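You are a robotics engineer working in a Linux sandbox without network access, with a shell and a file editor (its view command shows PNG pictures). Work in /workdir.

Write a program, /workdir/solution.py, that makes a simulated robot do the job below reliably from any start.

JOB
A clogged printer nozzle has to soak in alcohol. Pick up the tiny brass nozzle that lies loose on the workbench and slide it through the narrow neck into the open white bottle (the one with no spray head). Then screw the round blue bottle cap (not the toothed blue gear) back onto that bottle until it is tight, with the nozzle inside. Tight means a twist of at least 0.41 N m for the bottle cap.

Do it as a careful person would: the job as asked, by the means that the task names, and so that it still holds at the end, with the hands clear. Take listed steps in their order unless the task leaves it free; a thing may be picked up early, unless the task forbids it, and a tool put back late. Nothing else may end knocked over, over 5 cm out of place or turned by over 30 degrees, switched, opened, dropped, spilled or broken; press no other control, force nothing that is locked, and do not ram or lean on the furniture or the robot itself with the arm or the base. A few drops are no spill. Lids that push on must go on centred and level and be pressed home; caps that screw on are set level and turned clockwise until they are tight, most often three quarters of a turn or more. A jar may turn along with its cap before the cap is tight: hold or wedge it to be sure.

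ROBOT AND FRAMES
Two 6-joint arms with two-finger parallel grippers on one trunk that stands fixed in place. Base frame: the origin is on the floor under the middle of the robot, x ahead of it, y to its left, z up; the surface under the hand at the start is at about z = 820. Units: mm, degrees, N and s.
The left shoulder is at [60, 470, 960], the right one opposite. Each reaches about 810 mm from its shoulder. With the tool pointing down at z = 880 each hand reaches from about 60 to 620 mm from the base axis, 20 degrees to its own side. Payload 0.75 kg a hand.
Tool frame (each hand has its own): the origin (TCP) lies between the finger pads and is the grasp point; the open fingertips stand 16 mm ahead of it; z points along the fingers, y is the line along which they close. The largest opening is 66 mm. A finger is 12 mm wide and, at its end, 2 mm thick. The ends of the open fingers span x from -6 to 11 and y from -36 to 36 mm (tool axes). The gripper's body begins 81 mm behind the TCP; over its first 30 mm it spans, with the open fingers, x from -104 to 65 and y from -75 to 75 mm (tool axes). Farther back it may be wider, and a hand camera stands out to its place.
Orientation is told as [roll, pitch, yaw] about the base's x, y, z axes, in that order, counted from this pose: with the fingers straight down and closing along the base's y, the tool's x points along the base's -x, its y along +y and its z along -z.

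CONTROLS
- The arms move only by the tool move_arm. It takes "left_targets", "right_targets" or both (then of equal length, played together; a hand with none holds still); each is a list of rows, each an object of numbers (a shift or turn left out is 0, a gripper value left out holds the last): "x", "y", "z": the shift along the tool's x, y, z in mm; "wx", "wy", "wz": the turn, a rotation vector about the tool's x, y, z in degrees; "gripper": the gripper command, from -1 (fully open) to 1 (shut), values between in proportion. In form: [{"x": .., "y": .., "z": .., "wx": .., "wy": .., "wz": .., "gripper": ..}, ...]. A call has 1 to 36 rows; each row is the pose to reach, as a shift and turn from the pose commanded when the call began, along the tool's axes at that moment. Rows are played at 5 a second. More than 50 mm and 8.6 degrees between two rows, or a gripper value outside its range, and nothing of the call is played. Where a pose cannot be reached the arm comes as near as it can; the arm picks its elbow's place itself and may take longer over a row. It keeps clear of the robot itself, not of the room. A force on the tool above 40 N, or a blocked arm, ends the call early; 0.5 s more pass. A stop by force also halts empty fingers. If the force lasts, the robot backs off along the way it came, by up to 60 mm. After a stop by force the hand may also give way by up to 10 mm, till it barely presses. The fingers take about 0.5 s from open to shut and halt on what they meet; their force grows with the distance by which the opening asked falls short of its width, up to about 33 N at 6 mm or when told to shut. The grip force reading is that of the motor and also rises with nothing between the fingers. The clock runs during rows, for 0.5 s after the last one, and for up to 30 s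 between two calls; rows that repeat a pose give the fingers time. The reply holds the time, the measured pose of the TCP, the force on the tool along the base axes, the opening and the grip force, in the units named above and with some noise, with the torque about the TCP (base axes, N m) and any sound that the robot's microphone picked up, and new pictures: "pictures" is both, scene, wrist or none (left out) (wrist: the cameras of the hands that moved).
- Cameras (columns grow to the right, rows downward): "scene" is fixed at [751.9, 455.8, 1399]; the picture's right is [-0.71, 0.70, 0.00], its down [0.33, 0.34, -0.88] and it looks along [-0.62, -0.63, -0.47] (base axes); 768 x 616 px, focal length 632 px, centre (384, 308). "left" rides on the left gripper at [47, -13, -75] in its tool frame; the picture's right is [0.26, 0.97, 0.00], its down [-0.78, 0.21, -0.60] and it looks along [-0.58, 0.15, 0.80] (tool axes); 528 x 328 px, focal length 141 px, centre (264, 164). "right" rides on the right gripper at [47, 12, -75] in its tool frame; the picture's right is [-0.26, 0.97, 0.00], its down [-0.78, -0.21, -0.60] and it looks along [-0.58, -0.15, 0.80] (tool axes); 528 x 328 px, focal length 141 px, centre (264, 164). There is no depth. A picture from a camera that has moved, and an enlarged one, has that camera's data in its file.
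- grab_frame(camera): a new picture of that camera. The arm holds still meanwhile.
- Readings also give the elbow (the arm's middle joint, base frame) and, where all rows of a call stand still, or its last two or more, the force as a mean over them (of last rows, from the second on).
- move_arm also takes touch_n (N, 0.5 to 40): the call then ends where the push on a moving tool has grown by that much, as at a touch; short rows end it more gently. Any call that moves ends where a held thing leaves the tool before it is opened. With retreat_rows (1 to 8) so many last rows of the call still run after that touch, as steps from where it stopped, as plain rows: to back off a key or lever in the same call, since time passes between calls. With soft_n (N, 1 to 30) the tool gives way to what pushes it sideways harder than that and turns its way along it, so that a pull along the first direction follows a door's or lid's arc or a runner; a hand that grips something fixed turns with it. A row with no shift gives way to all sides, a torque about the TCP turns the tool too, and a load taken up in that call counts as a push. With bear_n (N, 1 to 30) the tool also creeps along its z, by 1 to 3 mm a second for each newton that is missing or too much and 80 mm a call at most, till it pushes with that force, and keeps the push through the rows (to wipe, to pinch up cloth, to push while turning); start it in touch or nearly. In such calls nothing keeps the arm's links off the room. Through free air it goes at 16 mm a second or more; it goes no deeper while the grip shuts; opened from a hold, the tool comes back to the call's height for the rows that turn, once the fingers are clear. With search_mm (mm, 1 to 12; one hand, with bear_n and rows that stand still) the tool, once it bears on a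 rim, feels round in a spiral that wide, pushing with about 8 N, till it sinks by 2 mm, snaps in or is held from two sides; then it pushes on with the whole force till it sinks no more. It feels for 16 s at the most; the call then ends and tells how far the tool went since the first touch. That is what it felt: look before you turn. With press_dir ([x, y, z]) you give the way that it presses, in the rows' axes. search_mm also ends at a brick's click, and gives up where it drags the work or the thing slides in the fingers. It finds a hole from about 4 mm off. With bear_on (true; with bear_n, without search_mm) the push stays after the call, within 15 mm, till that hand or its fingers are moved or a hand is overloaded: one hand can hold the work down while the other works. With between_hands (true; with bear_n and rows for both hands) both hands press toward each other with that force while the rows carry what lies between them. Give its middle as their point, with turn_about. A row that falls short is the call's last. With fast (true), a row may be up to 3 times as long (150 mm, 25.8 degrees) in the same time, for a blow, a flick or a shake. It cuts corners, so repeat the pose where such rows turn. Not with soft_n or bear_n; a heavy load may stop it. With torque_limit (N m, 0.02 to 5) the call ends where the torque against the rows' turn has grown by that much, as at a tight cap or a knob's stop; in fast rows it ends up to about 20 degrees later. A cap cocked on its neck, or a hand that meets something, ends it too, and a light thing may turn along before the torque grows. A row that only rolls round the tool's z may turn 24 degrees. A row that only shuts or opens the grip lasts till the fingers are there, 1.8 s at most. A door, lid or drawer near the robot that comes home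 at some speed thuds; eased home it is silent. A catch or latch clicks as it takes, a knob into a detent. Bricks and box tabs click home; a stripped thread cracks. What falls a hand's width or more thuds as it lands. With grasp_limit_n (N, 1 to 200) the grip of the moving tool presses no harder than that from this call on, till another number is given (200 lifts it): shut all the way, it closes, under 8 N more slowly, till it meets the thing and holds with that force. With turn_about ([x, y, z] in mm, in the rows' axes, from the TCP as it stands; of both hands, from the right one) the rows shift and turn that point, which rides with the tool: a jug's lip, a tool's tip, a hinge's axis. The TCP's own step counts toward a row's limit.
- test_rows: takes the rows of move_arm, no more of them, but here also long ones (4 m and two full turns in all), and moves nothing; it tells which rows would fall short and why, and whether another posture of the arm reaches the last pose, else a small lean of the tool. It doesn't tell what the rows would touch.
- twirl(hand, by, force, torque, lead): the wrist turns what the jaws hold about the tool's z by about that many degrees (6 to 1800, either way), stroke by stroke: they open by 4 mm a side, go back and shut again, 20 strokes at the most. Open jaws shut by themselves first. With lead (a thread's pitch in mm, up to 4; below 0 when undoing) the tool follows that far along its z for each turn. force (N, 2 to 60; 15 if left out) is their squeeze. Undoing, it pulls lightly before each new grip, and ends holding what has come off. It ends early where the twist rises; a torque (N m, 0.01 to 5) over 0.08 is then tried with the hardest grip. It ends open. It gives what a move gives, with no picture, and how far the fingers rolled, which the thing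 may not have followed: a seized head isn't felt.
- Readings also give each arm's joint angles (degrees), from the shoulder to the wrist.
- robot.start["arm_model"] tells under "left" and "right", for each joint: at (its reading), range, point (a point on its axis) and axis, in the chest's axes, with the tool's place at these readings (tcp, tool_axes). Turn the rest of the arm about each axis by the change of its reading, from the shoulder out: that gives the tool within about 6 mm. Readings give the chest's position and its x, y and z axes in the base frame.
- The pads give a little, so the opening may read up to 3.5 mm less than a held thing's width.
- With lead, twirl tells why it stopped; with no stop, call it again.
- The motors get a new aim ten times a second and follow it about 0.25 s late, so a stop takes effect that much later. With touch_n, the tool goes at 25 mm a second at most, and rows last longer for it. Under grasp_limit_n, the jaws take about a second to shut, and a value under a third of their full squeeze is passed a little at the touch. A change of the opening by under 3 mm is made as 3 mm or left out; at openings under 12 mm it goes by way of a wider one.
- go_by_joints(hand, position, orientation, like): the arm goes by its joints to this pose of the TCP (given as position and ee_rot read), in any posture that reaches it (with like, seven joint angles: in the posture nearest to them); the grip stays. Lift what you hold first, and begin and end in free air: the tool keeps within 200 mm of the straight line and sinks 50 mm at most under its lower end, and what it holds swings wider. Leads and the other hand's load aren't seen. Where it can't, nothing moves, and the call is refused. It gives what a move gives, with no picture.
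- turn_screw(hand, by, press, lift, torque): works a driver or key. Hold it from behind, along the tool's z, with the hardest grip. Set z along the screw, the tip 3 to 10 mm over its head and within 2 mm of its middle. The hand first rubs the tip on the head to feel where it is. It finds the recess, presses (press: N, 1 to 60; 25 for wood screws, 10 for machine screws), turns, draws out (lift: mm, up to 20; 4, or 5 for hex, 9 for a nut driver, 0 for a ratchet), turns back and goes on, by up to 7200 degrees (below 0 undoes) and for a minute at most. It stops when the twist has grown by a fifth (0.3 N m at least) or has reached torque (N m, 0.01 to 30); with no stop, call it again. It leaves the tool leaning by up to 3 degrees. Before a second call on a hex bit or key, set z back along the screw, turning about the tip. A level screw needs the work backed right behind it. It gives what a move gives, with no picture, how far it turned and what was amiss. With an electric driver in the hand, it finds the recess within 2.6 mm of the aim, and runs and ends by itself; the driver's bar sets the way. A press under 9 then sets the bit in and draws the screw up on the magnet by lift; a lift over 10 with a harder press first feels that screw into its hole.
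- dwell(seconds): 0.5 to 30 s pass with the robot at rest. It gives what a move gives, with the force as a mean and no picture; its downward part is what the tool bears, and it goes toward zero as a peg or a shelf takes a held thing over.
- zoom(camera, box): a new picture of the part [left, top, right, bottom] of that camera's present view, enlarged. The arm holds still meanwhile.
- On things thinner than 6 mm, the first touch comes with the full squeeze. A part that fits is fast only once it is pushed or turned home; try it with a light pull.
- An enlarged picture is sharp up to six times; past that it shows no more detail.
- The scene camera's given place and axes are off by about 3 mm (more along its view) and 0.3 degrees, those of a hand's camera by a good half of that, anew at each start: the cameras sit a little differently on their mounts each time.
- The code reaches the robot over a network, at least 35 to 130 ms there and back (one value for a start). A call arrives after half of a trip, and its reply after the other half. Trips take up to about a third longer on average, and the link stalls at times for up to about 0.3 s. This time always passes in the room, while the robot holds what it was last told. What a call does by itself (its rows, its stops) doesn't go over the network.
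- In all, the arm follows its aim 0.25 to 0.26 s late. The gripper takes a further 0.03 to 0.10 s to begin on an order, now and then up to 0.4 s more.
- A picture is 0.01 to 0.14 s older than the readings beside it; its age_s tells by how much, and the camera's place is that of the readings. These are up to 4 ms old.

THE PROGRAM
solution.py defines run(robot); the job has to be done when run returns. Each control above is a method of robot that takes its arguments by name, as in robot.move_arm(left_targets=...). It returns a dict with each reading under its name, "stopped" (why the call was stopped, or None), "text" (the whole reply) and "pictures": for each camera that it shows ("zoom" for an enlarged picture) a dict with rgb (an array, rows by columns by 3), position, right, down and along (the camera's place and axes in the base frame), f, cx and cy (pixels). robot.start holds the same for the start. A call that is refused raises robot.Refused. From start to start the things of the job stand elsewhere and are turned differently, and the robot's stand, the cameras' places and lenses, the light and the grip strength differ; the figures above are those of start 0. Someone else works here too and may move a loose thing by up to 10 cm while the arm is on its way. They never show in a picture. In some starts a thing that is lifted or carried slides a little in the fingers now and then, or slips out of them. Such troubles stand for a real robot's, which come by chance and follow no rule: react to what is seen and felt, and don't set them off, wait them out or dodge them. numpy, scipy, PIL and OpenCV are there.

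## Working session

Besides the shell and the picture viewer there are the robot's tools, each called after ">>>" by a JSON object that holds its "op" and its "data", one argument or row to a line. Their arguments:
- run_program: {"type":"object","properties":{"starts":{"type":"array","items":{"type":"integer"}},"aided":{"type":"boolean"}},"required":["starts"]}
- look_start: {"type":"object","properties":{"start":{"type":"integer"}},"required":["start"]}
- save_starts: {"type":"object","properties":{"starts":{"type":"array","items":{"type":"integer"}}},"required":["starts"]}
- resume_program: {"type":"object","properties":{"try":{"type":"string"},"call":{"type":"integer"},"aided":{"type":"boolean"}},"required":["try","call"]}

Start 0 reads:
t: 0.0
left_position: [266.6, 233.8, 1185.6]
left_ee_rot: [0.5, 0.3, -0.1]
left_wrist_force: [0.3, 1.3, 0.2]
left_moment: [-0.07, 0.0, -0.03]
left_width: 66.0
left_grip_force: 0.2
left_joint angles: [48.8, -3.3, 0.0, 69.3, 0.0, 114.7, 48.7]
left_elbow: [88.0, 438.0, 1263.0]
right_position: [300.2, -470.0, 1158.1]
right_ee_rot: [-0.1, 0.5, 0.2]
right_wrist_force: [-0.1, -0.5, -0.5]
right_moment: [-0.03, 0.0, 0.01]
right_width: 66.0
right_grip_force: 0.2
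right_joint angles: [0.1, -19.2, 0.0, 90.8, -0.1, 108.9, -0.2]
right_elbow: [17.3, -470.1, 1263.0]
chest position: [-0.1, -0.2, 960.0]
chest axes: [[1.0, 0.0, 0.0], [0.0, 1.0, 0.0], [0.0, 0.0, 1.0]]
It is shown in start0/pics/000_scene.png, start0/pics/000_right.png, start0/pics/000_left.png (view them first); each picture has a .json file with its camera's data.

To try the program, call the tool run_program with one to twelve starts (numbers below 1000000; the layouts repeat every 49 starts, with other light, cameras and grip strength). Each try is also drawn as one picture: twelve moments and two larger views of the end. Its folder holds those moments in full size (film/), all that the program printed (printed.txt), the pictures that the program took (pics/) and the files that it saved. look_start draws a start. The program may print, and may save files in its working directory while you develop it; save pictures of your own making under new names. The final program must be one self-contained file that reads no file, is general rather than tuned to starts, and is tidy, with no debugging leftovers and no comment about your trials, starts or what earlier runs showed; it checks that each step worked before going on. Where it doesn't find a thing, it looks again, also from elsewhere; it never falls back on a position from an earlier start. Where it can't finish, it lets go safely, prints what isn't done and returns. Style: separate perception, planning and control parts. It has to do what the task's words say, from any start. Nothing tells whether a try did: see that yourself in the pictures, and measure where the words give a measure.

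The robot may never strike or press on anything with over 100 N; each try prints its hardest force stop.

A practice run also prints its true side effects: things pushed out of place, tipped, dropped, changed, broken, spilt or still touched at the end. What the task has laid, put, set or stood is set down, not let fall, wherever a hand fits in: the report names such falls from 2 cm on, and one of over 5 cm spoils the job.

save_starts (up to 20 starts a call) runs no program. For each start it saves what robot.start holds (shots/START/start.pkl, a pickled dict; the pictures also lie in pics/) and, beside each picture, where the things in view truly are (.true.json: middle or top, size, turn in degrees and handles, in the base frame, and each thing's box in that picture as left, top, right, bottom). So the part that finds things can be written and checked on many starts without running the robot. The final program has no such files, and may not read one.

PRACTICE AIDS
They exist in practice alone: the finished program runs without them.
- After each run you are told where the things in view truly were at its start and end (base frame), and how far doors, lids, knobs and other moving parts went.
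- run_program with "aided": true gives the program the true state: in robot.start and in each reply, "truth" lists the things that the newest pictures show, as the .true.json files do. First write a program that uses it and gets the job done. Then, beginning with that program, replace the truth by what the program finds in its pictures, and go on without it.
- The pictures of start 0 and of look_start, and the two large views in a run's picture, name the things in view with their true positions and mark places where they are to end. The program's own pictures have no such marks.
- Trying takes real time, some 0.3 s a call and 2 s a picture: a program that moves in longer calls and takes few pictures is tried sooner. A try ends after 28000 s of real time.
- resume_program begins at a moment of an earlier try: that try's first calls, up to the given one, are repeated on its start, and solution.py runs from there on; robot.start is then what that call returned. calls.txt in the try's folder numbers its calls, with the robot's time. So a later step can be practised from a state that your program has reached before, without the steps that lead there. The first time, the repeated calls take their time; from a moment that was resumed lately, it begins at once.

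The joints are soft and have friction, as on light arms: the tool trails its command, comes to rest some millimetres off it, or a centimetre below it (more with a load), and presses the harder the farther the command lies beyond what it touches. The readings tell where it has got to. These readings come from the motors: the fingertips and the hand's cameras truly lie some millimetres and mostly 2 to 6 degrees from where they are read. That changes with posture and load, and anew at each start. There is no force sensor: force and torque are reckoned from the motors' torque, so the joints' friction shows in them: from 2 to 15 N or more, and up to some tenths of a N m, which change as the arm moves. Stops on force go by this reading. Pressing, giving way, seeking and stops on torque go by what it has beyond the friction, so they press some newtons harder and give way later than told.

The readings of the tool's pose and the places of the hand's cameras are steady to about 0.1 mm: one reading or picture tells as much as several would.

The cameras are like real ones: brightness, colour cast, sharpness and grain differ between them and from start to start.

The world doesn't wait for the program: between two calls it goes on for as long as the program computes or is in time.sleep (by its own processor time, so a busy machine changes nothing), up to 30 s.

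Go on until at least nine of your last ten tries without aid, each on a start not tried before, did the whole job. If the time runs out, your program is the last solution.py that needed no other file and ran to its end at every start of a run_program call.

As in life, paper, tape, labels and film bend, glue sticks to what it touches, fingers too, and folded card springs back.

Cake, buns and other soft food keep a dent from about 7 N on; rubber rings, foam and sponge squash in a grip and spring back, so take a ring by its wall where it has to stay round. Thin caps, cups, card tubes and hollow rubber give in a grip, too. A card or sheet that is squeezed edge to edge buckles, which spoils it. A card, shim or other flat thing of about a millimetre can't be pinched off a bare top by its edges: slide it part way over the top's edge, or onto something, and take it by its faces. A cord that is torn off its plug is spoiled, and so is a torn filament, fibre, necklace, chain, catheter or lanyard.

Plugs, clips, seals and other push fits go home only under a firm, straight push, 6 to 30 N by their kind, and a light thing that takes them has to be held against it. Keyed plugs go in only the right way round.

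```bash
cd /workdir; ls -laR . | head -50; cat start0/pics/*.json; nproc; free -g; python3 -c "import cv2, scipy, numpy; print(cv2.__version__, scipy.__version__, numpy.__version__)"; pip list 2>/dev/null
```

```text
.:
total 16
drwxr-xr-x  4 agent agent 4096 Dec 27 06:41 .
drwxr-xr-x 22 root  root  4096 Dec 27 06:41 ..
drwxr-xr-x  2 agent agent 4096 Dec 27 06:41 pics
drwxr-xr-x  3 agent agent 4096 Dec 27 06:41 start0

./pics:
total 8
drwxr-xr-x 2 agent agent 4096 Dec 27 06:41 .
drwxr-xr-x 4 agent agent 4096 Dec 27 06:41 ..

./start0:
total 12
drwxr-xr-x 3 agent agent 4096 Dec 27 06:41 .
drwxr-xr-x 4 agent agent 4096 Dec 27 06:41 ..
drwxr-xr-x 2 agent agent 4096 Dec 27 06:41 pics

./start0/pics:
total 1204
drwxr-xr-x 2 agent agent   4096 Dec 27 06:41 .
drwxr-xr-x 3 agent agent   4096 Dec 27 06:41 ..
-rw-r--r-- 1 agent agent    196 Jan  1  1970 000_left.json
-rw-r--r-- 1 agent agent 271260 Jan  1  1970 000_left.png
-rw-r--r-- 1 agent agent    198 Jan  1  1970 000_right.json
-rw-r--r-- 1 agent agent 244891 Jan  1  1970 000_right.png
-rw-r--r-- 1 agent agent    195 Jan  1  1970 000_scene.json
-rw-r--r-- 1 agent agent 688341 Jan  1  1970 000_scene.png
{"position": [219.3, 220.7, 1260.9], "right": [-0.2541, 0.9672, 0.0087], "down": [0.7804, 0.1997, 0.5925], "along": [0.5713, 0.1572, -0.8055], "f": 140.6, "cx": 264.0, "cy": 164.0, "age_s": 0.112}{"position": [253.1, -457.7, 1234.0], "right": [0.2538, 0.9672, -0.0056], "down": [0.782, -0.2018, 0.5898], "along": [0.5693, -0.1541, -0.8076], "f": 140.6, "cx": 264.0, "cy": 164.0, "age_s": 0.129}{"position": [751.9, 455.8, 1399.0], "right": [-0.7097, 0.7045, 0.0], "down": [0.3327, 0.3352, -0.8814], "along": [-0.621, -0.6256, -0.4723], "f": 631.8, "cx": 384.0, "cy": 308.0, "age_s": 0.121}2
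               total        used        free      shared  buff/cache   available
Mem:               3           0           3           0           0           3
Swap:              0           0           0
4.12.0 1.16.1 2.3.5
```

View /workdir/start0/pics/000_scene.png

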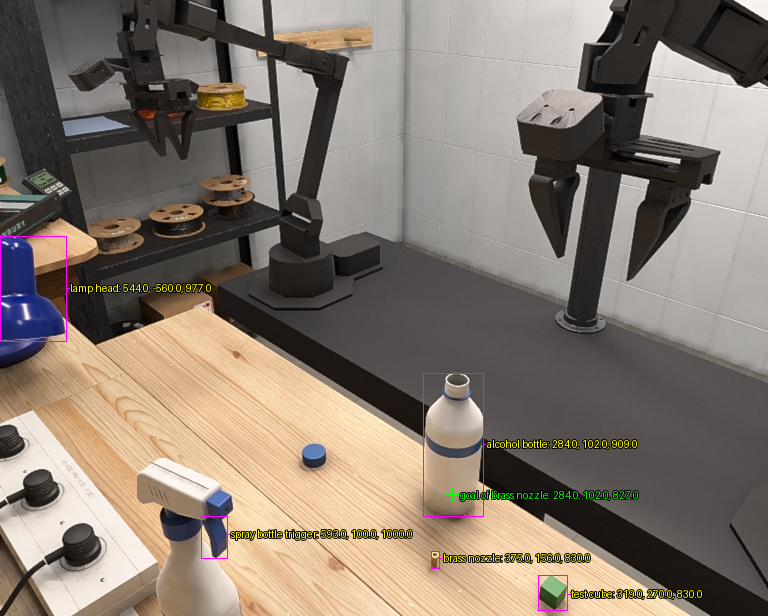

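View /workdir/start0/pics/000_right.png

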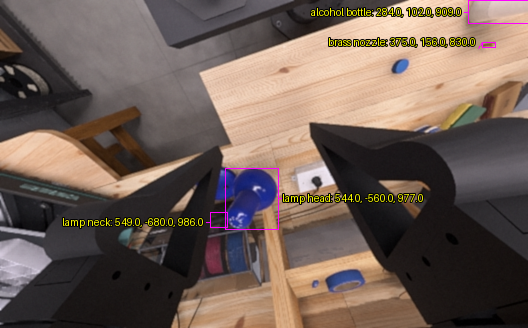

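View /workdir/start0/pics/000_left.png

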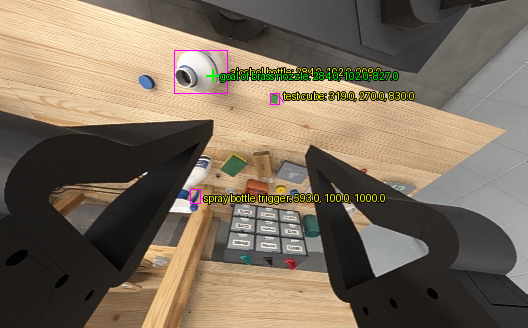

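>>> {"op": "save_starts", "data": {
  "starts": [0,1,2,3,4,5,6,7,8,9,10,11,12,13,14,15,16,17,18,19]
}}

```text
shots/0: start.pkl, pics/000_scene.true.json, pics/000_right.true.json, pics/000_left.true.json
shots/1: start.pkl, pics/000_scene.true.json, pics/000_right.true.json, pics/000_left.true.json
shots/2: start.pkl, pics/000_scene.true.json, pics/000_right.true.json, pics/000_left.true.json
shots/3: start.pkl, pics/000_scene.true.json, pics/000_right.true.json, pics/000_left.true.json
shots/4: start.pkl, pics/000_scene.true.json, pics/000_right.true.json, pics/000_left.true.json
shots/5: start.pkl, pics/000_scene.true.json, pics/000_right.true.json, pics/000_left.true.json
shots/6: start.pkl, pics/000_scene.true.json, pics/000_right.true.json, pics/000_left.true.json
shots/7: start.pkl, pics/000_scene.true.json, pics/000_right.true.json, pics/000_left.true.json
shots/8: start.pkl, pics/000_scene.true.json, pics/000_right.true.json, pics/000_left.true.json
shots/9: start.pkl, pics/000_scene.true.json, pics/000_right.true.json, pics/000_left.true.json
shots/10: start.pkl, pics/000_scene.true.json, pics/000_right.true.json, pics/000_left.true.json
shots/11: start.pkl, pics/000_scene.true.json, pics/000_right.true.json, pics/000_left.true.json
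shots/12: start.pkl, pics/000_scene.true.json, pics/000_right.true.json, pics/000_left.true.json
shots/13: start.pkl, pics/000_scene.true.json, pics/000_right.true.json, pics/000_left.true.json
shots/14: start.pkl, pics/000_scene.true.json, pics/000_right.true.json, pics/000_left.true.json
shots/15: start.pkl, pics/000_scene.true.json, pics/000_right.true.json, pics/000_left.true.json
shots/16: start.pkl, pics/000_scene.true.json, pics/000_right.true.json, pics/000_left.true.json
shots/17: start.pkl, pics/000_scene.true.json, pics/000_right.true.json, pics/000_left.true.json
shots/18: start.pkl, pics/000_scene.true.json, pics/000_right.true.json, pics/000_left.true.json
shots/19: start.pkl, pics/000_scene.true.json, pics/000_right.true.json, pics/000_left.true.json
```

```bash
cd /workdir; ls -R shots/0; cat shots/0/pics/000_scene.true.json; echo; cat shots/0/pics/000_left.true.json; echo; python3 -c "
import pickle
s=pickle.load(open('shots/0/start.pkl','rb'))
for k,v in s.items():
    if k=='pictures':
        for c,p in v.items(): print(c,{a:(b if a!='rgb' else b.shape) for a,b in p.items()})
    else: print(k,':',v)
"
```

```text
shots/0:
pics
start.pkl

shots/0/pics:
000_left.json
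000_left.png
000_left.true.json
000_right.json
000_right.png
000_right.true.json
000_scene.json
000_scene.png
000_scene.true.json
{"time_s": 0.0, "things": [{"name": "brass nozzle", "centre": [375.0, 156.0, 830.0], "size": [9.0, 8.0, 21.0], "yaw": 105.0, "tilt": 0, "foot_top_z": [820.0, 841.0], "box": [431, 551, 439, 568]}, {"name": "alcohol bottle", "centre": [284.0, 102.0, 909.0], "size": [66.0, 66.0, 178.0], "yaw": -74.0, "tilt": 0, "foot_top_z": [820.0, 998.0], "box": [423, 373, 483, 516]}, {"name": "lamp head", "centre": [544.0, -560.0, 977.0], "handles": [[538.0, -566.0, 997.0]], "moves": "turns", "axis": [0.97, 0.24, 0.0], "pivot": [535.0, -609.0, 1010.0], "now": -0.0, "shut_open": [0.0, 60.0], "box": [0, 236, 66, 341]}, {"name": "test cube", "centre": [319.0, 270.0, 830.0], "size": [20.0, 20.0, 20.0], "yaw": -90.0, "tilt": 0, "foot_top_z": [820.0, 840.0], "box": [538, 575, 567, 610]}, {"name": "lamp neck", "centre": [549.0, -680.0, 986.0], "handles": [[548.0, -662.0, 1003.0]], "moves": "turns", "axis": [0.97, 0.24, 0.0], "pivot": [556.0, -724.0, 932.0], "now": -0.1, "shut_open": [0.0, 50.0]}, {"name": "spray bottle trigger", "centre": [593.0, 100.0, 1000.0], "handles": [[591.0, 106.0, 995.0]], "moves": "turns", "axis": [-0.97, -0.24, 0.0], "pivot": [594.0, 96.0, 1023.0], "now": -0.0, "shut_open": [0.0, 20.0], "box": [201, 516, 227, 558]}]}
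{"time_s": 0.0, "things": [{"name": "brass nozzle", "centre": [375.0, 156.0, 830.0], "size": [9.0, 8.0, 21.0], "yaw": 105.0, "tilt": 0, "foot_top_z": [820.0, 841.0]}, {"name": "alcohol bottle", "centre": [284.0, 102.0, 909.0], "size": [66.0, 66.0, 178.0], "yaw": -74.0, "tilt": 0, "foot_top_z": [820.0, 998.0], "box": [174, 50, 227, 93]}, {"name": "lamp head", "centre": [544.0, -560.0, 977.0], "handles": [[538.0, -566.0, 997.0]], "moves": "turns", "axis": [0.97, 0.24, 0.0], "pivot": [535.0, -609.0, 1010.0], "now": -0.0, "shut_open": [0.0, 60.0]}, {"name": "test cube", "centre": [319.0, 270.0, 830.0], "size": [20.0, 20.0, 20.0], "yaw": -90.0, "tilt": 0, "foot_top_z": [820.0, 840.0], "box": [270, 93, 279, 104]}, {"name": "lamp neck", "centre": [549.0, -680.0, 986.0], "handles": [[548.0, -662.0, 1003.0]], "moves": "turns", "axis": [0.97, 0.24, 0.0], "pivot": [556.0, -724.0, 932.0], "now": -0.1, "shut_open": [0.0, 50.0]}, {"name": "spray bottle trigger", "centre": [593.0, 100.0, 1000.0], "handles": [[591.0, 106.0, 995.0]], "moves": "turns", "axis": [-0.97, -0.24, 0.0], "pivot": [594.0, 96.0, 1023.0], "now": -0.0, "shut_open": [0.0, 20.0], "box": [190, 189, 200, 203]}]}
stopped : None
text : t: 0.0
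left_position: [266.6, 233.8, 1185.6]
left_ee_rot: [0.5, 0.3, -0.1]
left_wrist_force: [0.3, 1.3, 0.2]
left_moment: [-0.07, 0.0, -0.03]
left_width: 66.0
left_grip_force: 0.2
left_joint angles: [48.8, -3.3, 0.0, 69.3, 0.0, 114.7, 48.7]
left_elbow: [88.0, 438.0, 1263.0]
right_position: [300.2, -470.0, 1158.1]
right_ee_rot: [-0.1, 0.5, 0.2]
right_wrist_force: [-0.1, -0.5, -0.5]
right_moment: [-0.03, 0.0, 0.01]
right_width: 66.0
right_grip_force: 0.2
right_joint angles: [0.1, -19.2, 0.0, 90.8, -0.1, 108.9, -0.2]
right_elbow: [17.3, -470.1, 1263.0]
chest position: [-0.1, -0.2, 960.0]
chest axes: [[1.0, 0.0, 0.0], [0.0, 1.0, 0.0], [0.0, 0.0, 1.0]]
t : 0.0
left_position : [266.6, 233.8, 1185.6]
left_ee_rot : [0.5, 0.3, -0.1]
left_wrist_force : [0.3, 1.3, 0.2]
left_moment : [-0.07, 0.0, -0.03]
left_width : 66.0
left_grip_force : 0.2
left_joint angles : [48.8, -3.3, 0.0, 69.3, 0.0, 114.7, 48.7]
left_elbow : [88.0, 438.0, 1263.0]
right_position : [300.2, -470.0, 1158.1]
right_ee_rot : [-0.1, 0.5, 0.2]
right_wrist_force : [-0.1, -0.5, -0.5]
right_moment : [-0.03, 0.0, 0.01]
right_width : 66.0
right_grip_force : 0.2
right_joint angles : [0.1, -19.2, 0.0, 90.8, -0.1, 108.9, -0.2]
right_elbow : [17.3, -470.1, 1263.0]
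chest position : [-0.1, -0.2, 960.0]
chest axes : [[1.0, 0.0, 0.0], [0.0, 1.0, 0.0], [0.0, 0.0, 1.0]]
scene {'position': array([ 751.9,  455.8, 1399. ]), 'right': array([-0.7097,  0.7045,  0.    ]), 'down': array([ 0.3327,  0.3352, -0.8814]), 'along': array([-0.621 , -0.6256, -0.4723]), 'f': 631.8, 'cx': 384.0, 'cy': 308.0, 'age_s': 0.121, 'rgb': (616, 768, 3)}
right {'position': array([ 253.1, -457.7, 1234. ]), 'right': array([ 0.2538,  0.9672, -0.0056]), 'down': array([ 0.782 , -0.2018,  0.5898]), 'along': array([ 0.5693, -0.1541, -0.8076]), 'f': 140.6, 'cx': 264.0, 'cy': 164.0, 'age_s': 0.129, 'rgb': (328, 528, 3)}
left {'position': array([ 219.3,  220.7, 1260.9]), 'right': array([-0.2541,  0.9672,  0.0087]), 'down': array([0.7804, 0.1997, 0.5925]), 'along': array([ 0.5713,  0.1572, -0.8055]), 'f': 140.6, 'cx': 264.0, 'cy': 164.0, 'age_s': 0.112, 'rgb': (328, 528, 3)}
arm_model : {'left': {'at': [48.84, -3.34, 0.0, 69.26, -0.04, 114.68, 48.71], 'range': [[-175.0, 175.0], [-104.0, 70.0], [0.0, 0.0], [2.0, 178.0], [-175.0, 175.0], [-105.0, 126.0], [-175.0, 175.0]], 'point': [[60.0, 470.0, -48.0], [60.0, 470.0, 0.0], [60.0, 470.0, 0.0], [87.6, 438.4, 303.0], [207.8, 300.9, 384.6], [267.9, 232.2, 425.4], [267.2, 233.1, 320.6]], 'axis': [[0.0, 0.0, -1.0], [0.7529, 0.6581, 0.0], [0.0, 0.0, 0.0], [0.7529, 0.6581, 0.0], [-0.6009, 0.6874, -0.408], [0.7527, 0.6584, 0.0006], [0.0064, -0.0083, 0.9999]], 'slides': [False, False, False, False, False, False, False], 'tcp': [266.7, 233.9, 225.6], 'tool_axes': [[-1.0, 0.0012, 0.0056], [0.0013, 1.0, 0.0083], [-0.0056, 0.0083, -1.0]]}, 'right': {'at': [0.11, -19.22, 0.0, 90.8, -0.12, 108.94, -0.16], 'range': [[-175.0, 175.0], [-104.0, 70.0], [0.0, 0.0], [2.0, 178.0], [-175.0, 175.0], [-105.0, 126.0], [-175.0, 175.0]], 'point': [[60.0, -470.0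, -48.1], [60.0, -470.0, 0.0], [60.0, -470.0, 0.0], [17.5, -470.1, 302.9], [207.2, -469.7, 366.1], [302.1, -469.5, 397.7], [301.1, -469.7, 293.0]], 'axis': [[0.0, 0.0, 1.0], [-0.0019, 1.0, 0.0], [0.0, 0.0, 0.0], [-0.0019, 1.0, 0.0], [0.9487, 0.0018, 0.316], [-0.0012, 1.0, -0.0021], [-0.009, -0.0021, -1.0]], 'slides': [False, False, False, False, False, False, False], 'tcp': [300.4, -469.9, 198.0], 'tool_axes': [[-1.0, -0.0033, 0.0082], [-0.0033, 1.0, -0.002], [-0.0082, -0.0021, -1.0]]}}
```

>>> {"op": "save_starts", "data": {
  "starts": [20,21,22,23,24,25,26,27,28,29,30,31,32,33,34]
}}

```text
shots/20: start.pkl, pics/000_scene.true.json, pics/000_right.true.json, pics/000_left.true.json
shots/21: start.pkl, pics/000_scene.true.json, pics/000_right.true.json, pics/000_left.true.json
shots/22: start.pkl, pics/000_scene.true.json, pics/000_right.true.json, pics/000_left.true.json
shots/23: start.pkl, pics/000_scene.true.json, pics/000_right.true.json, pics/000_left.true.json
shots/24: start.pkl, pics/000_scene.true.json, pics/000_right.true.json, pics/000_left.true.json
shots/25: start.pkl, pics/000_scene.true.json, pics/000_right.true.json, pics/000_left.true.json
shots/26: start.pkl, pics/000_scene.true.json, pics/000_right.true.json, pics/000_left.true.json
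shots/27: start.pkl, pics/000_scene.true.json, pics/000_right.true.json, pics/000_left.true.json
shots/28: start.pkl, pics/000_scene.true.json, pics/000_right.true.json, pics/000_left.true.json
shots/29: start.pkl, pics/000_scene.true.json, pics/000_right.true.json, pics/000_left.true.json
shots/30: start.pkl, pics/000_scene.true.json, pics/000_right.true.json, pics/000_left.true.json
shots/31: start.pkl, pics/000_scene.true.json, pics/000_right.true.json, pics/000_left.true.json
shots/32: start.pkl, pics/000_scene.true.json, pics/000_right.true.json, pics/000_left.true.json
shots/33: start.pkl, pics/000_scene.true.json, pics/000_right.true.json, pics/000_left.true.json
shots/34: start.pkl, pics/000_scene.true.json, pics/000_right.true.json, pics/000_left.true.json
```

```bash
cd /workdir; mkdir -p dev; cat > dev/summ.py <<'E'
import pickle,json,glob,os,sys
import numpy as np
for i in sorted(int(x) for x in os.listdir('shots')):
    s=pickle.load(open(f'shots/{i}/start.pkl','rb'))
    T={}
    for c in ['scene','left','right']:
        for t in json.load(open(f'shots/{i}/pics/000_{c}.true.json'))['things']:
            T.setdefault(t['name'],t)
    n=T.get('brass nozzle',{});b=T.get('alcohol bottle',{})
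    print(i,'noz',n.get('centre'),n.get('size'),n.get('yaw'),n.get('tilt'),'bot',b.get('centre'),b.get('size'),b.get('foot_top_z'),'L',s['left_position'],'R',s['right_position'],'cam',s['scene']['position'] if 'scene' in s else s['pictures']['scene']['position'],s['pictures']['scene']['f'],[k for k in T if k not in('brass nozzle','alcohol bottle','lamp head','lamp neck')])
E
python3 dev/summ.py
```

```text
0 noz [375.0, 156.0, 830.0] [9.0, 8.0, 21.0] 105.0 0 bot [284.0, 102.0, 909.0] [66.0, 66.0, 178.0] [820.0, 998.0] L [266.6, 233.8, 1185.6] R [300.2, -470.0, 1158.1] cam [ 751.9  455.8 1399. ] 631.8 ['test cube', 'spray bottle trigger']
1 noz [326.0, 66.0, 830.0] [9.0, 8.0, 21.0] -168.0 0 bot [447.0, 88.0, 909.0] [66.0, 66.0, 178.0] [820.0, 998.0] L [257.8, 133.7, 1184.8] R [268.7, -110.1, 1184.5] cam [ 540.   611.5 1371.2] 719.2 ['test cube', 'bottle cap', 'spray bottle trigger']
2 noz [447.0, 340.0, 830.0] [9.0, 8.0, 21.0] 85.0 0 bot [304.0, 39.0, 909.0] [66.0, 66.0, 178.0] [820.0, 998.0] L [286.3, 209.2, 1185.9] R [300.4, -470.5, 1157.9] cam [ 558.1  818.  1306.1] 583.9 ['spray bottle trigger', 'test cube', 'sanding block']
3 noz [363.0, 63.0, 830.0] [9.0, 8.0, 21.0] 66.0 0 bot [433.0, 96.0, 909.0] [66.0, 66.0, 178.0] [820.0, 998.0] L [267.7, 113.4, 1183.7] R [268.9, -109.2, 1183.7] cam [ 528.1  660.4 1297.5] 675.9 ['bottle cap', 'test cube', 'spray bottle trigger']
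4 noz [262.0, 100.0, 830.0] [9.0, 8.0, 21.0] 170.0 0 bot [383.0, 53.0, 909.0] [66.0, 66.0, 178.0] [820.0, 998.0] L [301.1, 186.6, 1184.7] R [300.7, -470.3, 1157.8] cam [ 870.6 -612.5 1199.6] 844.6 ['test cube', 'spray bottle trigger', 'sanding block', 'alcohol spray bottle']
5 noz [466.0, 373.0, 830.0] [9.0, 8.0, 21.0] -59.0 0 bot [391.0, 45.0, 909.0] [66.0, 66.0, 178.0] [820.0, 998.0] L [254.2, 140.8, 1185.2] R [300.5, -470.1, 1158.2] cam [ 904.   615.3 1430.6] 622.5 ['spray bottle trigger', 'test cube']
6 noz [384.0, 169.0, 830.0] [9.0, 8.0, 21.0] 12.0 0 bot [444.0, -29.0, 909.0] [66.0, 66.0, 178.0] [820.0, 998.0] L [262.5, 124.0, 1184.4] R [300.3, -470.0, 1158.4] cam [-148.1 -873.4 1205.2] 846.2 ['test cube', 'spray bottle trigger', 'bottle cap']
7 noz [334.0, 111.0, 830.0] [9.0, 8.0, 21.0] 165.0 0 bot [399.0, 69.0, 909.0] [66.0, 66.0, 178.0] [820.0, 998.0] L [304.0, 183.1, 1185.3] R [300.7, -470.2, 1158.3] cam [ 646.3 -777.7 1401.6] 846.2 ['test cube', 'spray bottle trigger']
8 noz [491.0, 161.0, 830.0] [9.0, 8.0, 21.0] -16.0 0 bot [455.0, 98.0, 909.0] [66.0, 66.0, 178.0] [820.0, 998.0] L [300.7, 187.1, 1184.6] R [300.3, -470.0, 1158.4] cam [-230.5  534.7 1245.4] 846.2 ['spray bottle trigger', 'test cube', 'alcohol spray bottle', 'bottle cap']
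9 noz [371.0, 217.0, 830.0] [9.0, 8.0, 21.0] -161.0 0 bot [304.0, -16.0, 909.0] [66.0, 66.0, 178.0] [820.0, 998.0] L [301.0, 470.5, 1184.2] R [258.8, -131.6, 1184.6] cam [ 805.8  730.5 1206.2] 740.0 ['bottle cap', 'spray bottle trigger', 'test cube', 'filament curl', 'caliper slider', 'alcohol spray bottle']
10 noz [481.0, 119.0, 830.0] [9.0, 8.0, 21.0] -92.0 0 bot [516.0, -1.0, 909.0] [66.0, 66.0, 178.0] [820.0, 998.0] L [262.5, 124.1, 1184.3] R [300.7, -470.2, 1157.9] cam [ 692.8  588.1 1257.7] 576.4 ['spray bottle trigger', 'bottle cap']
11 noz [352.0, 106.0, 830.0] [9.0, 8.0, 21.0] 164.0 0 bot [411.0, 22.0, 909.0] [66.0, 66.0, 178.0] [820.0, 998.0] L [261.5, 124.9, 1184.7] R [300.5, -469.9, 1158.3] cam [ 938.4  273.7 1302.8] 677.0 ['spray bottle trigger', 'test cube', 'bottle cap', 'alcohol spray bottle']
12 noz [339.0, 130.0, 830.0] [9.0, 8.0, 21.0] -121.0 0 bot [474.0, -49.0, 909.0] [66.0, 66.0, 178.0] [820.0, 998.0] L [300.4, 470.5, 1158.3] R [264.6, -119.2, 1184.7] cam [ 246.3 -626.  1273.9] 689.5 ['bottle cap', 'caliper slider', 'test cube', 'printed panel', 'filament curl', 'spray bottle trigger', 'digital caliper']
13 noz [332.0, 293.0, 830.0] [9.0, 8.0, 21.0] -42.0 0 bot [364.0, 153.0, 909.0] [66.0, 66.0, 178.0] [820.0, 998.0] L [265.4, 235.3, 1185.9] R [300.7, -470.1, 1158.0] cam [-375.7  501.5 1375. ] 777.3 ['test cube', 'spray bottle trigger']
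14 noz [399.0, 60.0, 830.0] [9.0, 8.0, 21.0] -75.0 0 bot [421.0, -64.0, 909.0] [66.0, 66.0, 178.0] [820.0, 998.0] L [300.4, 470.0, 1158.5] R [253.9, -141.0, 1184.9] cam [-282.3 -417.9 1269.8] 846.2 ['bottle cap', 'filament curl', 'spray bottle trigger', 'caliper slider', 'digital caliper', 'printed panel']
15 noz [284.0, 257.0, 830.0] [9.0, 8.0, 21.0] -141.0 0 bot [412.0, 21.0, 909.0] [66.0, 66.0, 178.0] [820.0, 998.0] L [265.1, 118.3, 1184.4] R [300.8, -470.2, 1158.4] cam [ 682.8 -851.8 1269.9] 846.2 ['spray bottle trigger', 'test cube', 'bottle cap']
16 noz [267.0, 93.0, 830.0] [9.0, 8.0, 21.0] 6.0 0 bot [430.0, 72.0, 909.0] [66.0, 66.0, 178.0] [820.0, 998.0] L [304.8, 182.0, 1185.2] R [300.4, -470.3, 1158.3] cam [-412.6  340.4 1209.6] 752.6 ['spray bottle trigger', 'test cube', 'alcohol spray bottle', 'bottle cap']
17 noz [292.0, 45.0, 830.0] [9.0, 8.0, 21.0] -174.0 0 bot [431.0, -7.0, 909.0] [66.0, 66.0, 178.0] [820.0, 998.0] L [270.0, 107.5, 1183.3] R [263.4, -121.1, 1185.1] cam [ 598.6  581.6 1354.7] 723.4 ['test cube', 'bottle cap', 'spray bottle trigger']
18 noz [473.0, 333.0, 830.0] [9.0, 8.0, 21.0] 162.0 0 bot [356.0, 73.0, 909.0] [66.0, 66.0, 178.0] [820.0, 998.0] L [286.3, 210.0, 1185.3] R [300.4, -470.0, 1158.4] cam [ 933.2  565.3 1393.7] 621.2 ['spray bottle trigger', 'test cube', 'sanding block']
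19 noz [387.0, 159.0, 830.0] [9.0, 8.0, 21.0] 5.0 0 bot [527.0, -26.0, 909.0] [66.0, 66.0, 178.0] [820.0, 998.0] L [260.2, 129.0, 1184.6] R [300.7, -470.1, 1158.0] cam [ 779.1  888.1 1496.7] 846.2 ['test cube']
20 noz [337.0, 278.0, 830.0] [9.0, 8.0, 21.0] 157.0 0 bot [329.0, 53.0, 909.0] [66.0, 66.0, 178.0] [820.0, 998.0] L [287.1, 208.8, 1185.6] R [300.3, -469.5, 1158.1] cam [ 714.3 -837.6 1272.5] 846.2 ['spray bottle trigger', 'test cube', 'alcohol spray bottle']
21 noz [290.0, 273.0, 830.0] [9.0, 8.0, 21.0] 81.0 0 bot [500.0, -20.0, 909.0] [66.0, 66.0, 178.0] [820.0, 998.0] L [300.8, 470.1, 1157.8] R [266.3, -115.5, 1185.1] cam [ 867.4  664.8 1378.2] 774.7 ['bottle cap', 'test cube', 'caliper slider', 'spray bottle trigger', 'printed panel', 'digital caliper']
22 noz [390.0, 102.0, 830.0] [9.0, 8.0, 21.0] 33.0 0 bot [494.0, -47.0, 909.0] [66.0, 66.0, 178.0] [820.0, 998.0] L [300.9, 470.5, 1158.2] R [300.3, -469.9, 1158.3] cam [ 790.9  738.4 1399.9] 846.2 ['test cube', 'caliper slider']
23 noz [382.0, 3.0, 830.0] [9.0, 8.0, 21.0] 80.0 0 bot [446.0, -95.0, 909.0] [66.0, 66.0, 178.0] [820.0, 998.0] L [301.2, 470.1, 1184.0] R [290.9, -202.1, 1185.8] cam [ 822.4  736.7 1278.6] 836.2 ['bottle cap', 'spray bottle trigger', 'filament curl', 'caliper slider', 'test cube']
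24 noz [393.0, 13.0, 830.0] [9.0, 8.0, 21.0] 123.0 0 bot [382.0, 77.0, 909.0] [66.0, 66.0, 178.0] [820.0, 998.0] L [260.0, 129.3, 1184.7] R [300.4, -470.2, 1158.2] cam [ -35.4 -912.5 1258. ] 846.2 ['test cube', 'spray bottle trigger', 'bottle cap']
25 noz [304.0, 53.0, 830.0] [9.0, 8.0, 21.0] -179.0 0 bot [394.0, 63.0, 909.0] [66.0, 66.0, 178.0] [820.0, 998.0] L [250.7, 145.8, 1185.0] R [300.2, -469.7, 1158.5] cam [ 652.9 -853.4 1216.7] 846.2 ['test cube', 'spray bottle trigger']
26 noz [346.0, 239.0, 830.0] [9.0, 8.0, 21.0] -159.0 0 bot [424.0, 20.0, 909.0] [66.0, 66.0, 178.0] [820.0, 998.0] L [258.9, 131.8, 1185.3] R [300.4, -469.5, 1158.2] cam [ 830.5  526.4 1348.1] 655.4 ['spray bottle trigger', 'bottle cap']
27 noz [292.0, 358.0, 830.0] [9.0, 8.0, 21.0] -19.0 0 bot [465.0, 54.0, 909.0] [66.0, 66.0, 178.0] [820.0, 998.0] L [277.3, 221.5, 1184.9] R [300.3, -470.1, 1158.4] cam [ 973.6  508.9 1342.3] 740.7 ['test cube', 'spray bottle trigger']
28 noz [399.0, 105.0, 830.0] [9.0, 8.0, 21.0] 9.0 0 bot [392.0, 34.0, 909.0] [66.0, 66.0, 178.0] [820.0, 998.0] L [262.1, 125.7, 1185.0] R [300.6, -470.3, 1158.3] cam [ 284.7  635.6 1311.7] 610.9 ['spray bottle trigger', 'test cube', 'bottle cap']
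29 noz [482.0, 172.0, 830.0] [9.0, 8.0, 21.0] 50.0 0 bot [341.0, -42.0, 909.0] [66.0, 66.0, 178.0] [820.0, 998.0] L [300.2, 470.6, 1157.9] R [255.7, -136.8, 1185.5] cam [-148.2 -480.6 1266. ] 821.3 ['bottle cap', 'test cube', 'caliper slider', 'filament curl', 'spray bottle trigger', 'printed panel', 'digital caliper']
30 noz [421.0, 266.0, 830.0] [9.0, 8.0, 21.0] -92.0 0 bot [473.0, 154.0, 909.0] [66.0, 66.0, 178.0] [820.0, 998.0] L [269.1, 229.6, 1185.4] R [300.5, -470.4, 1157.7] cam [-395.4  362.2 1380.2] 791.8 ['spray bottle trigger', 'test cube']
31 noz [395.0, 24.0, 830.0] [9.0, 8.0, 21.0] 50.0 0 bot [311.0, -87.0, 909.0] [66.0, 66.0, 178.0] [820.0, 998.0] L [300.6, 470.3, 1157.5] R [267.9, -231.7, 1185.8] cam [ 941.5  359.8 1411.5] 679.0 ['bottle cap', 'caliper slider', 'spray bottle trigger', 'digital caliper', 'printed panel']
32 noz [463.0, 238.0, 830.0] [9.0, 8.0, 21.0] -4.0 0 bot [354.0, 5.0, 909.0] [66.0, 66.0, 178.0] [820.0, 998.0] L [252.2, 143.9, 1184.9] R [300.3, -470.1, 1158.3] cam [ 641.3 -940.7 1230. ] 846.2 ['spray bottle trigger', 'test cube', 'bottle cap']
33 noz [581.0, 232.0, 830.0] [9.0, 8.0, 21.0] -9.0 0 bot [434.0, 89.0, 909.0] [66.0, 66.0, 178.0] [820.0, 998.0] L [280.4, 217.3, 1185.6] R [300.5, -469.9, 1158.3] cam [ 672.9 -924.6 1407.9] 846.2 ['test cube']
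34 noz [414.0, 139.0, 830.0] [9.0, 8.0, 21.0] -21.0 0 bot [379.0, -46.0, 909.0] [66.0, 66.0, 178.0] [820.0, 998.0] L [300.9, 470.4, 1158.4] R [260.8, -126.5, 1185.1] cam [ 648.9  895.8 1280.6] 844.4 ['bottle cap', 'test cube']
```

```bash
cd /workdir; cat > dev/mont.py <<'E'
import sys,cv2,numpy as np
def mont(paths,out,cols=3,scale=1.0,labels=None):
    ims=[]
    for i,p in enumerate(paths):
        im=cv2.imread(p) if isinstance(p,str) else p.copy()
        if scale!=1: im=cv2.resize(im,None,fx=scale,fy=scale,interpolation=cv2.INTER_AREA if scale<1 else cv2.INTER_CUBIC)
        lab=labels[i] if labels else (p[-28:] if isinstance(p,str) else str(i))
        cv2.putText(im,str(lab),(4,14),cv2.FONT_HERSHEY_SIMPLEX,0.5,(0,0,0),3);cv2.putText(im,str(lab),(4,14),cv2.FONT_HERSHEY_SIMPLEX,0.5,(0,255,255),1)
        ims.append(im)
    h=max(i.shape[0] for i in ims);w=max(i.shape[1] for i in ims)
    rows=(len(ims)+cols-1)//cols
    M=np.zeros((rows*h,cols*w,3),np.uint8)
    for k,im in enumerate(ims):
        r,c=divmod(k,cols);M[r*h:r*h+im.shape[0],c*w:c*w+im.shape[1]]=im
    cv2.imwrite(out,M)
if __name__=='__main__':
    mont(sys.argv[4:],sys.argv[1],int(sys.argv[2]),float(sys.argv[3]))
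E
python3 dev/mont.py dev/m1.png 3 0.75 $(for i in 1 2 3 4 5 6 7 8 9; do echo shots/$i/pics/000_scene.png; done)
python3 dev/mont.py dev/m2.png 3 0.75 $(for i in 10 12 13 14 16 19 21 22 29; do echo shots/$i/pics/000_scene.png; done)
python3 - <<'E'
import json
for i in range(35):
    T={}
    for c in ['scene','left','right']:
        for t in json.load(open(f'shots/{i}/pics/000_{c}.true.json'))['things']:
            T.setdefault(t['name'],t)
    print(i,[(k,T[k]['centre'],T[k].get('size'),T[k].get('tilt')) for k in T if k in ('bottle cap','test cube','alcohol spray bottle')], T.get('spray bottle trigger',{}).get('centre'))
E
```

```text
0 [('test cube', [319.0, 270.0, 830.0], [20.0, 20.0, 20.0], 0)] [593.0, 100.0, 1000.0]
1 [('test cube', [430.0, 183.0, 830.0], [20.0, 20.0, 20.0], 0), ('bottle cap', [410.0, -270.0, 828.0], [32.0, 32.0, 16.0], 0)] [643.0, -100.0, 1000.0]
2 [('test cube', [380.0, 341.0, 830.0], [20.0, 20.0, 20.0], 0)] [593.0, 50.0, 1000.0]
3 [('bottle cap', [410.0, -170.0, 828.0], [32.0, 32.0, 16.0], 0), ('test cube', [430.0, 283.0, 830.0], [20.0, 20.0, 20.0], 0)] [643.0, 0.0, 1000.0]
4 [('test cube', [338.0, 220.0, 830.0], [20.0, 20.0, 20.0], 0), ('alcohol spray bottle', [600.0, 20.0, 932.0], [99.0, 52.0, 225.0], 0)] [593.0, 50.0, 1000.0]
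5 [('test cube', [380.0, 360.0, 830.0], [20.0, 20.0, 20.0], 0)] [593.0, 50.0, 1000.0]
6 [('test cube', [380.0, 241.0, 830.0], [20.0, 20.0, 20.0], 0), ('bottle cap', [360.0, -170.0, 828.0], [32.0, 32.0, 16.0], 0)] [593.0, 0.0, 1000.0]
7 [('test cube', [430.0, 297.0, 830.0], [20.0, 20.0, 20.0], 0)] [643.0, 50.0, 1000.0]
8 [('test cube', [473.0, 270.0, 830.0], [20.0, 20.0, 20.0], 0), ('alcohol spray bottle', [600.0, 70.0, 932.0], [99.0, 52.0, 225.0], 0), ('bottle cap', [360.0, -70.0, 828.0], [32.0, 32.0, 16.0], 0)] [593.0, 100.0, 1000.0]
9 [('bottle cap', [360.0, -220.0, 828.0], [32.0, 32.0, 16.0], 0), ('test cube', [380.0, 262.0, 830.0], [20.0, 20.0, 20.0], 0), ('alcohol spray bottle', [600.0, -80.0, 932.0], [99.0, 52.0, 225.0], 0)] [593.0, -50.0, 1000.0]
10 [('bottle cap', [410.0, -70.0, 828.0], [32.0, 32.0, 16.0], 0)] [643.0, 100.0, 1000.0]
11 [('test cube', [428.0, 270.0, 830.0], [20.0, 20.0, 20.0], 0), ('bottle cap', [360.0, -70.0, 828.0], [32.0, 32.0, 16.0], 0), ('alcohol spray bottle', [600.0, 70.0, 932.0], [99.0, 52.0, 225.0], 0)] [593.0, 100.0, 1000.0]
12 [('bottle cap', [360.0, -70.0, 828.0], [32.0, 32.0, 16.0], 0), ('test cube', [465.0, 270.0, 830.0], [20.0, 20.0, 20.0], 0)] [593.0, 100.0, 1000.0]
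13 [('test cube', [380.0, 363.0, 830.0], [20.0, 20.0, 20.0], 0)] [593.0, 50.0, 1000.0]
14 [('bottle cap', [360.0, -170.0, 828.0], [32.0, 32.0, 16.0], 0)] [593.0, 0.0, 1000.0]
15 [('test cube', [380.0, 325.0, 830.0], [20.0, 20.0, 20.0], 0), ('bottle cap', [360.0, -170.0, 828.0], [32.0, 32.0, 16.0], 0)] [593.0, 0.0, 1000.0]
16 [('test cube', [328.0, 270.0, 830.0], [20.0, 20.0, 20.0], 0), ('alcohol spray bottle', [600.0, 70.0, 932.0], [99.0, 52.0, 225.0], 0), ('bottle cap', [360.0, -70.0, 828.0], [32.0, 32.0, 16.0], 0)] [593.0, 100.0, 1000.0]
17 [('test cube', [304.0, 170.0, 830.0], [20.0, 20.0, 20.0], 0), ('bottle cap', [410.0, -170.0, 828.0], [32.0, 32.0, 16.0], 0)] [643.0, 0.0, 1000.0]
18 [('test cube', [380.0, 372.0, 830.0], [20.0, 20.0, 20.0], 0)] [593.0, 50.0, 1000.0]
19 [('test cube', [369.0, 220.0, 830.0], [20.0, 20.0, 20.0], 0)] None
20 [('test cube', [380.0, 313.0, 830.0], [20.0, 20.0, 20.0], 0), ('alcohol spray bottle', [600.0, 70.0, 932.0], [99.0, 52.0, 225.0], 0)] [593.0, 100.0, 1000.0]
21 [('bottle cap', [360.0, -120.0, 828.0], [32.0, 32.0, 16.0], 0), ('test cube', [380.0, 277.0, 830.0], [20.0, 20.0, 20.0], 0)] [593.0, 50.0, 1000.0]
22 [('test cube', [378.0, 220.0, 830.0], [20.0, 20.0, 20.0], 0)] None
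23 [('bottle cap', [360.0, -170.0, 828.0], [32.0, 32.0, 16.0], 0), ('test cube', [380.0, 232.0, 830.0], [20.0, 20.0, 20.0], 0)] [593.0, 0.0, 1000.0]
24 [('test cube', [380.0, 177.0, 830.0], [20.0, 20.0, 20.0], 0), ('bottle cap', [360.0, -120.0, 828.0], [32.0, 32.0, 16.0], 0)] [593.0, 50.0, 1000.0]
25 [('test cube', [350.0, 220.0, 830.0], [20.0, 20.0, 20.0], 0)] [593.0, 50.0, 1000.0]
26 [('bottle cap', [360.0, -120.0, 828.0], [32.0, 32.0, 16.0], 0)] [593.0, 50.0, 1000.0]
27 [('test cube', [380.0, 347.0, 830.0], [20.0, 20.0, 20.0], 0)] [593.0, 50.0, 1000.0]
28 [('test cube', [449.0, 170.0, 830.0], [20.0, 20.0, 20.0], 0), ('bottle cap', [360.0, -170.0, 828.0], [32.0, 32.0, 16.0], 0)] [593.0, 0.0, 1000.0]
29 [('bottle cap', [360.0, -120.0, 828.0], [32.0, 32.0, 16.0], 0), ('test cube', [380.0, 262.0, 830.0], [20.0, 20.0, 20.0], 0)] [593.0, 50.0, 1000.0]
30 [('test cube', [380.0, 366.0, 830.0], [20.0, 20.0, 20.0], 0)] [593.0, 100.0, 1000.0]
31 [('bottle cap', [360.0, -170.0, 828.0], [32.0, 32.0, 16.0], 0)] [593.0, 0.0, 1000.0]
32 [('test cube', [434.0, 270.0, 830.0], [20.0, 20.0, 20.0], 0), ('bottle cap', [360.0, -70.0, 828.0], [32.0, 32.0, 16.0], 0)] [593.0, 100.0, 1000.0]
33 [('test cube', [444.0, 320.0, 830.0], [20.0, 20.0, 20.0], 0)] None
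34 [('bottle cap', [460.0, -120.0, 828.0], [32.0, 32.0, 16.0], 0), ('test cube', [430.0, 220.0, 830.0], [20.0, 20.0, 20.0], 0)] None
```

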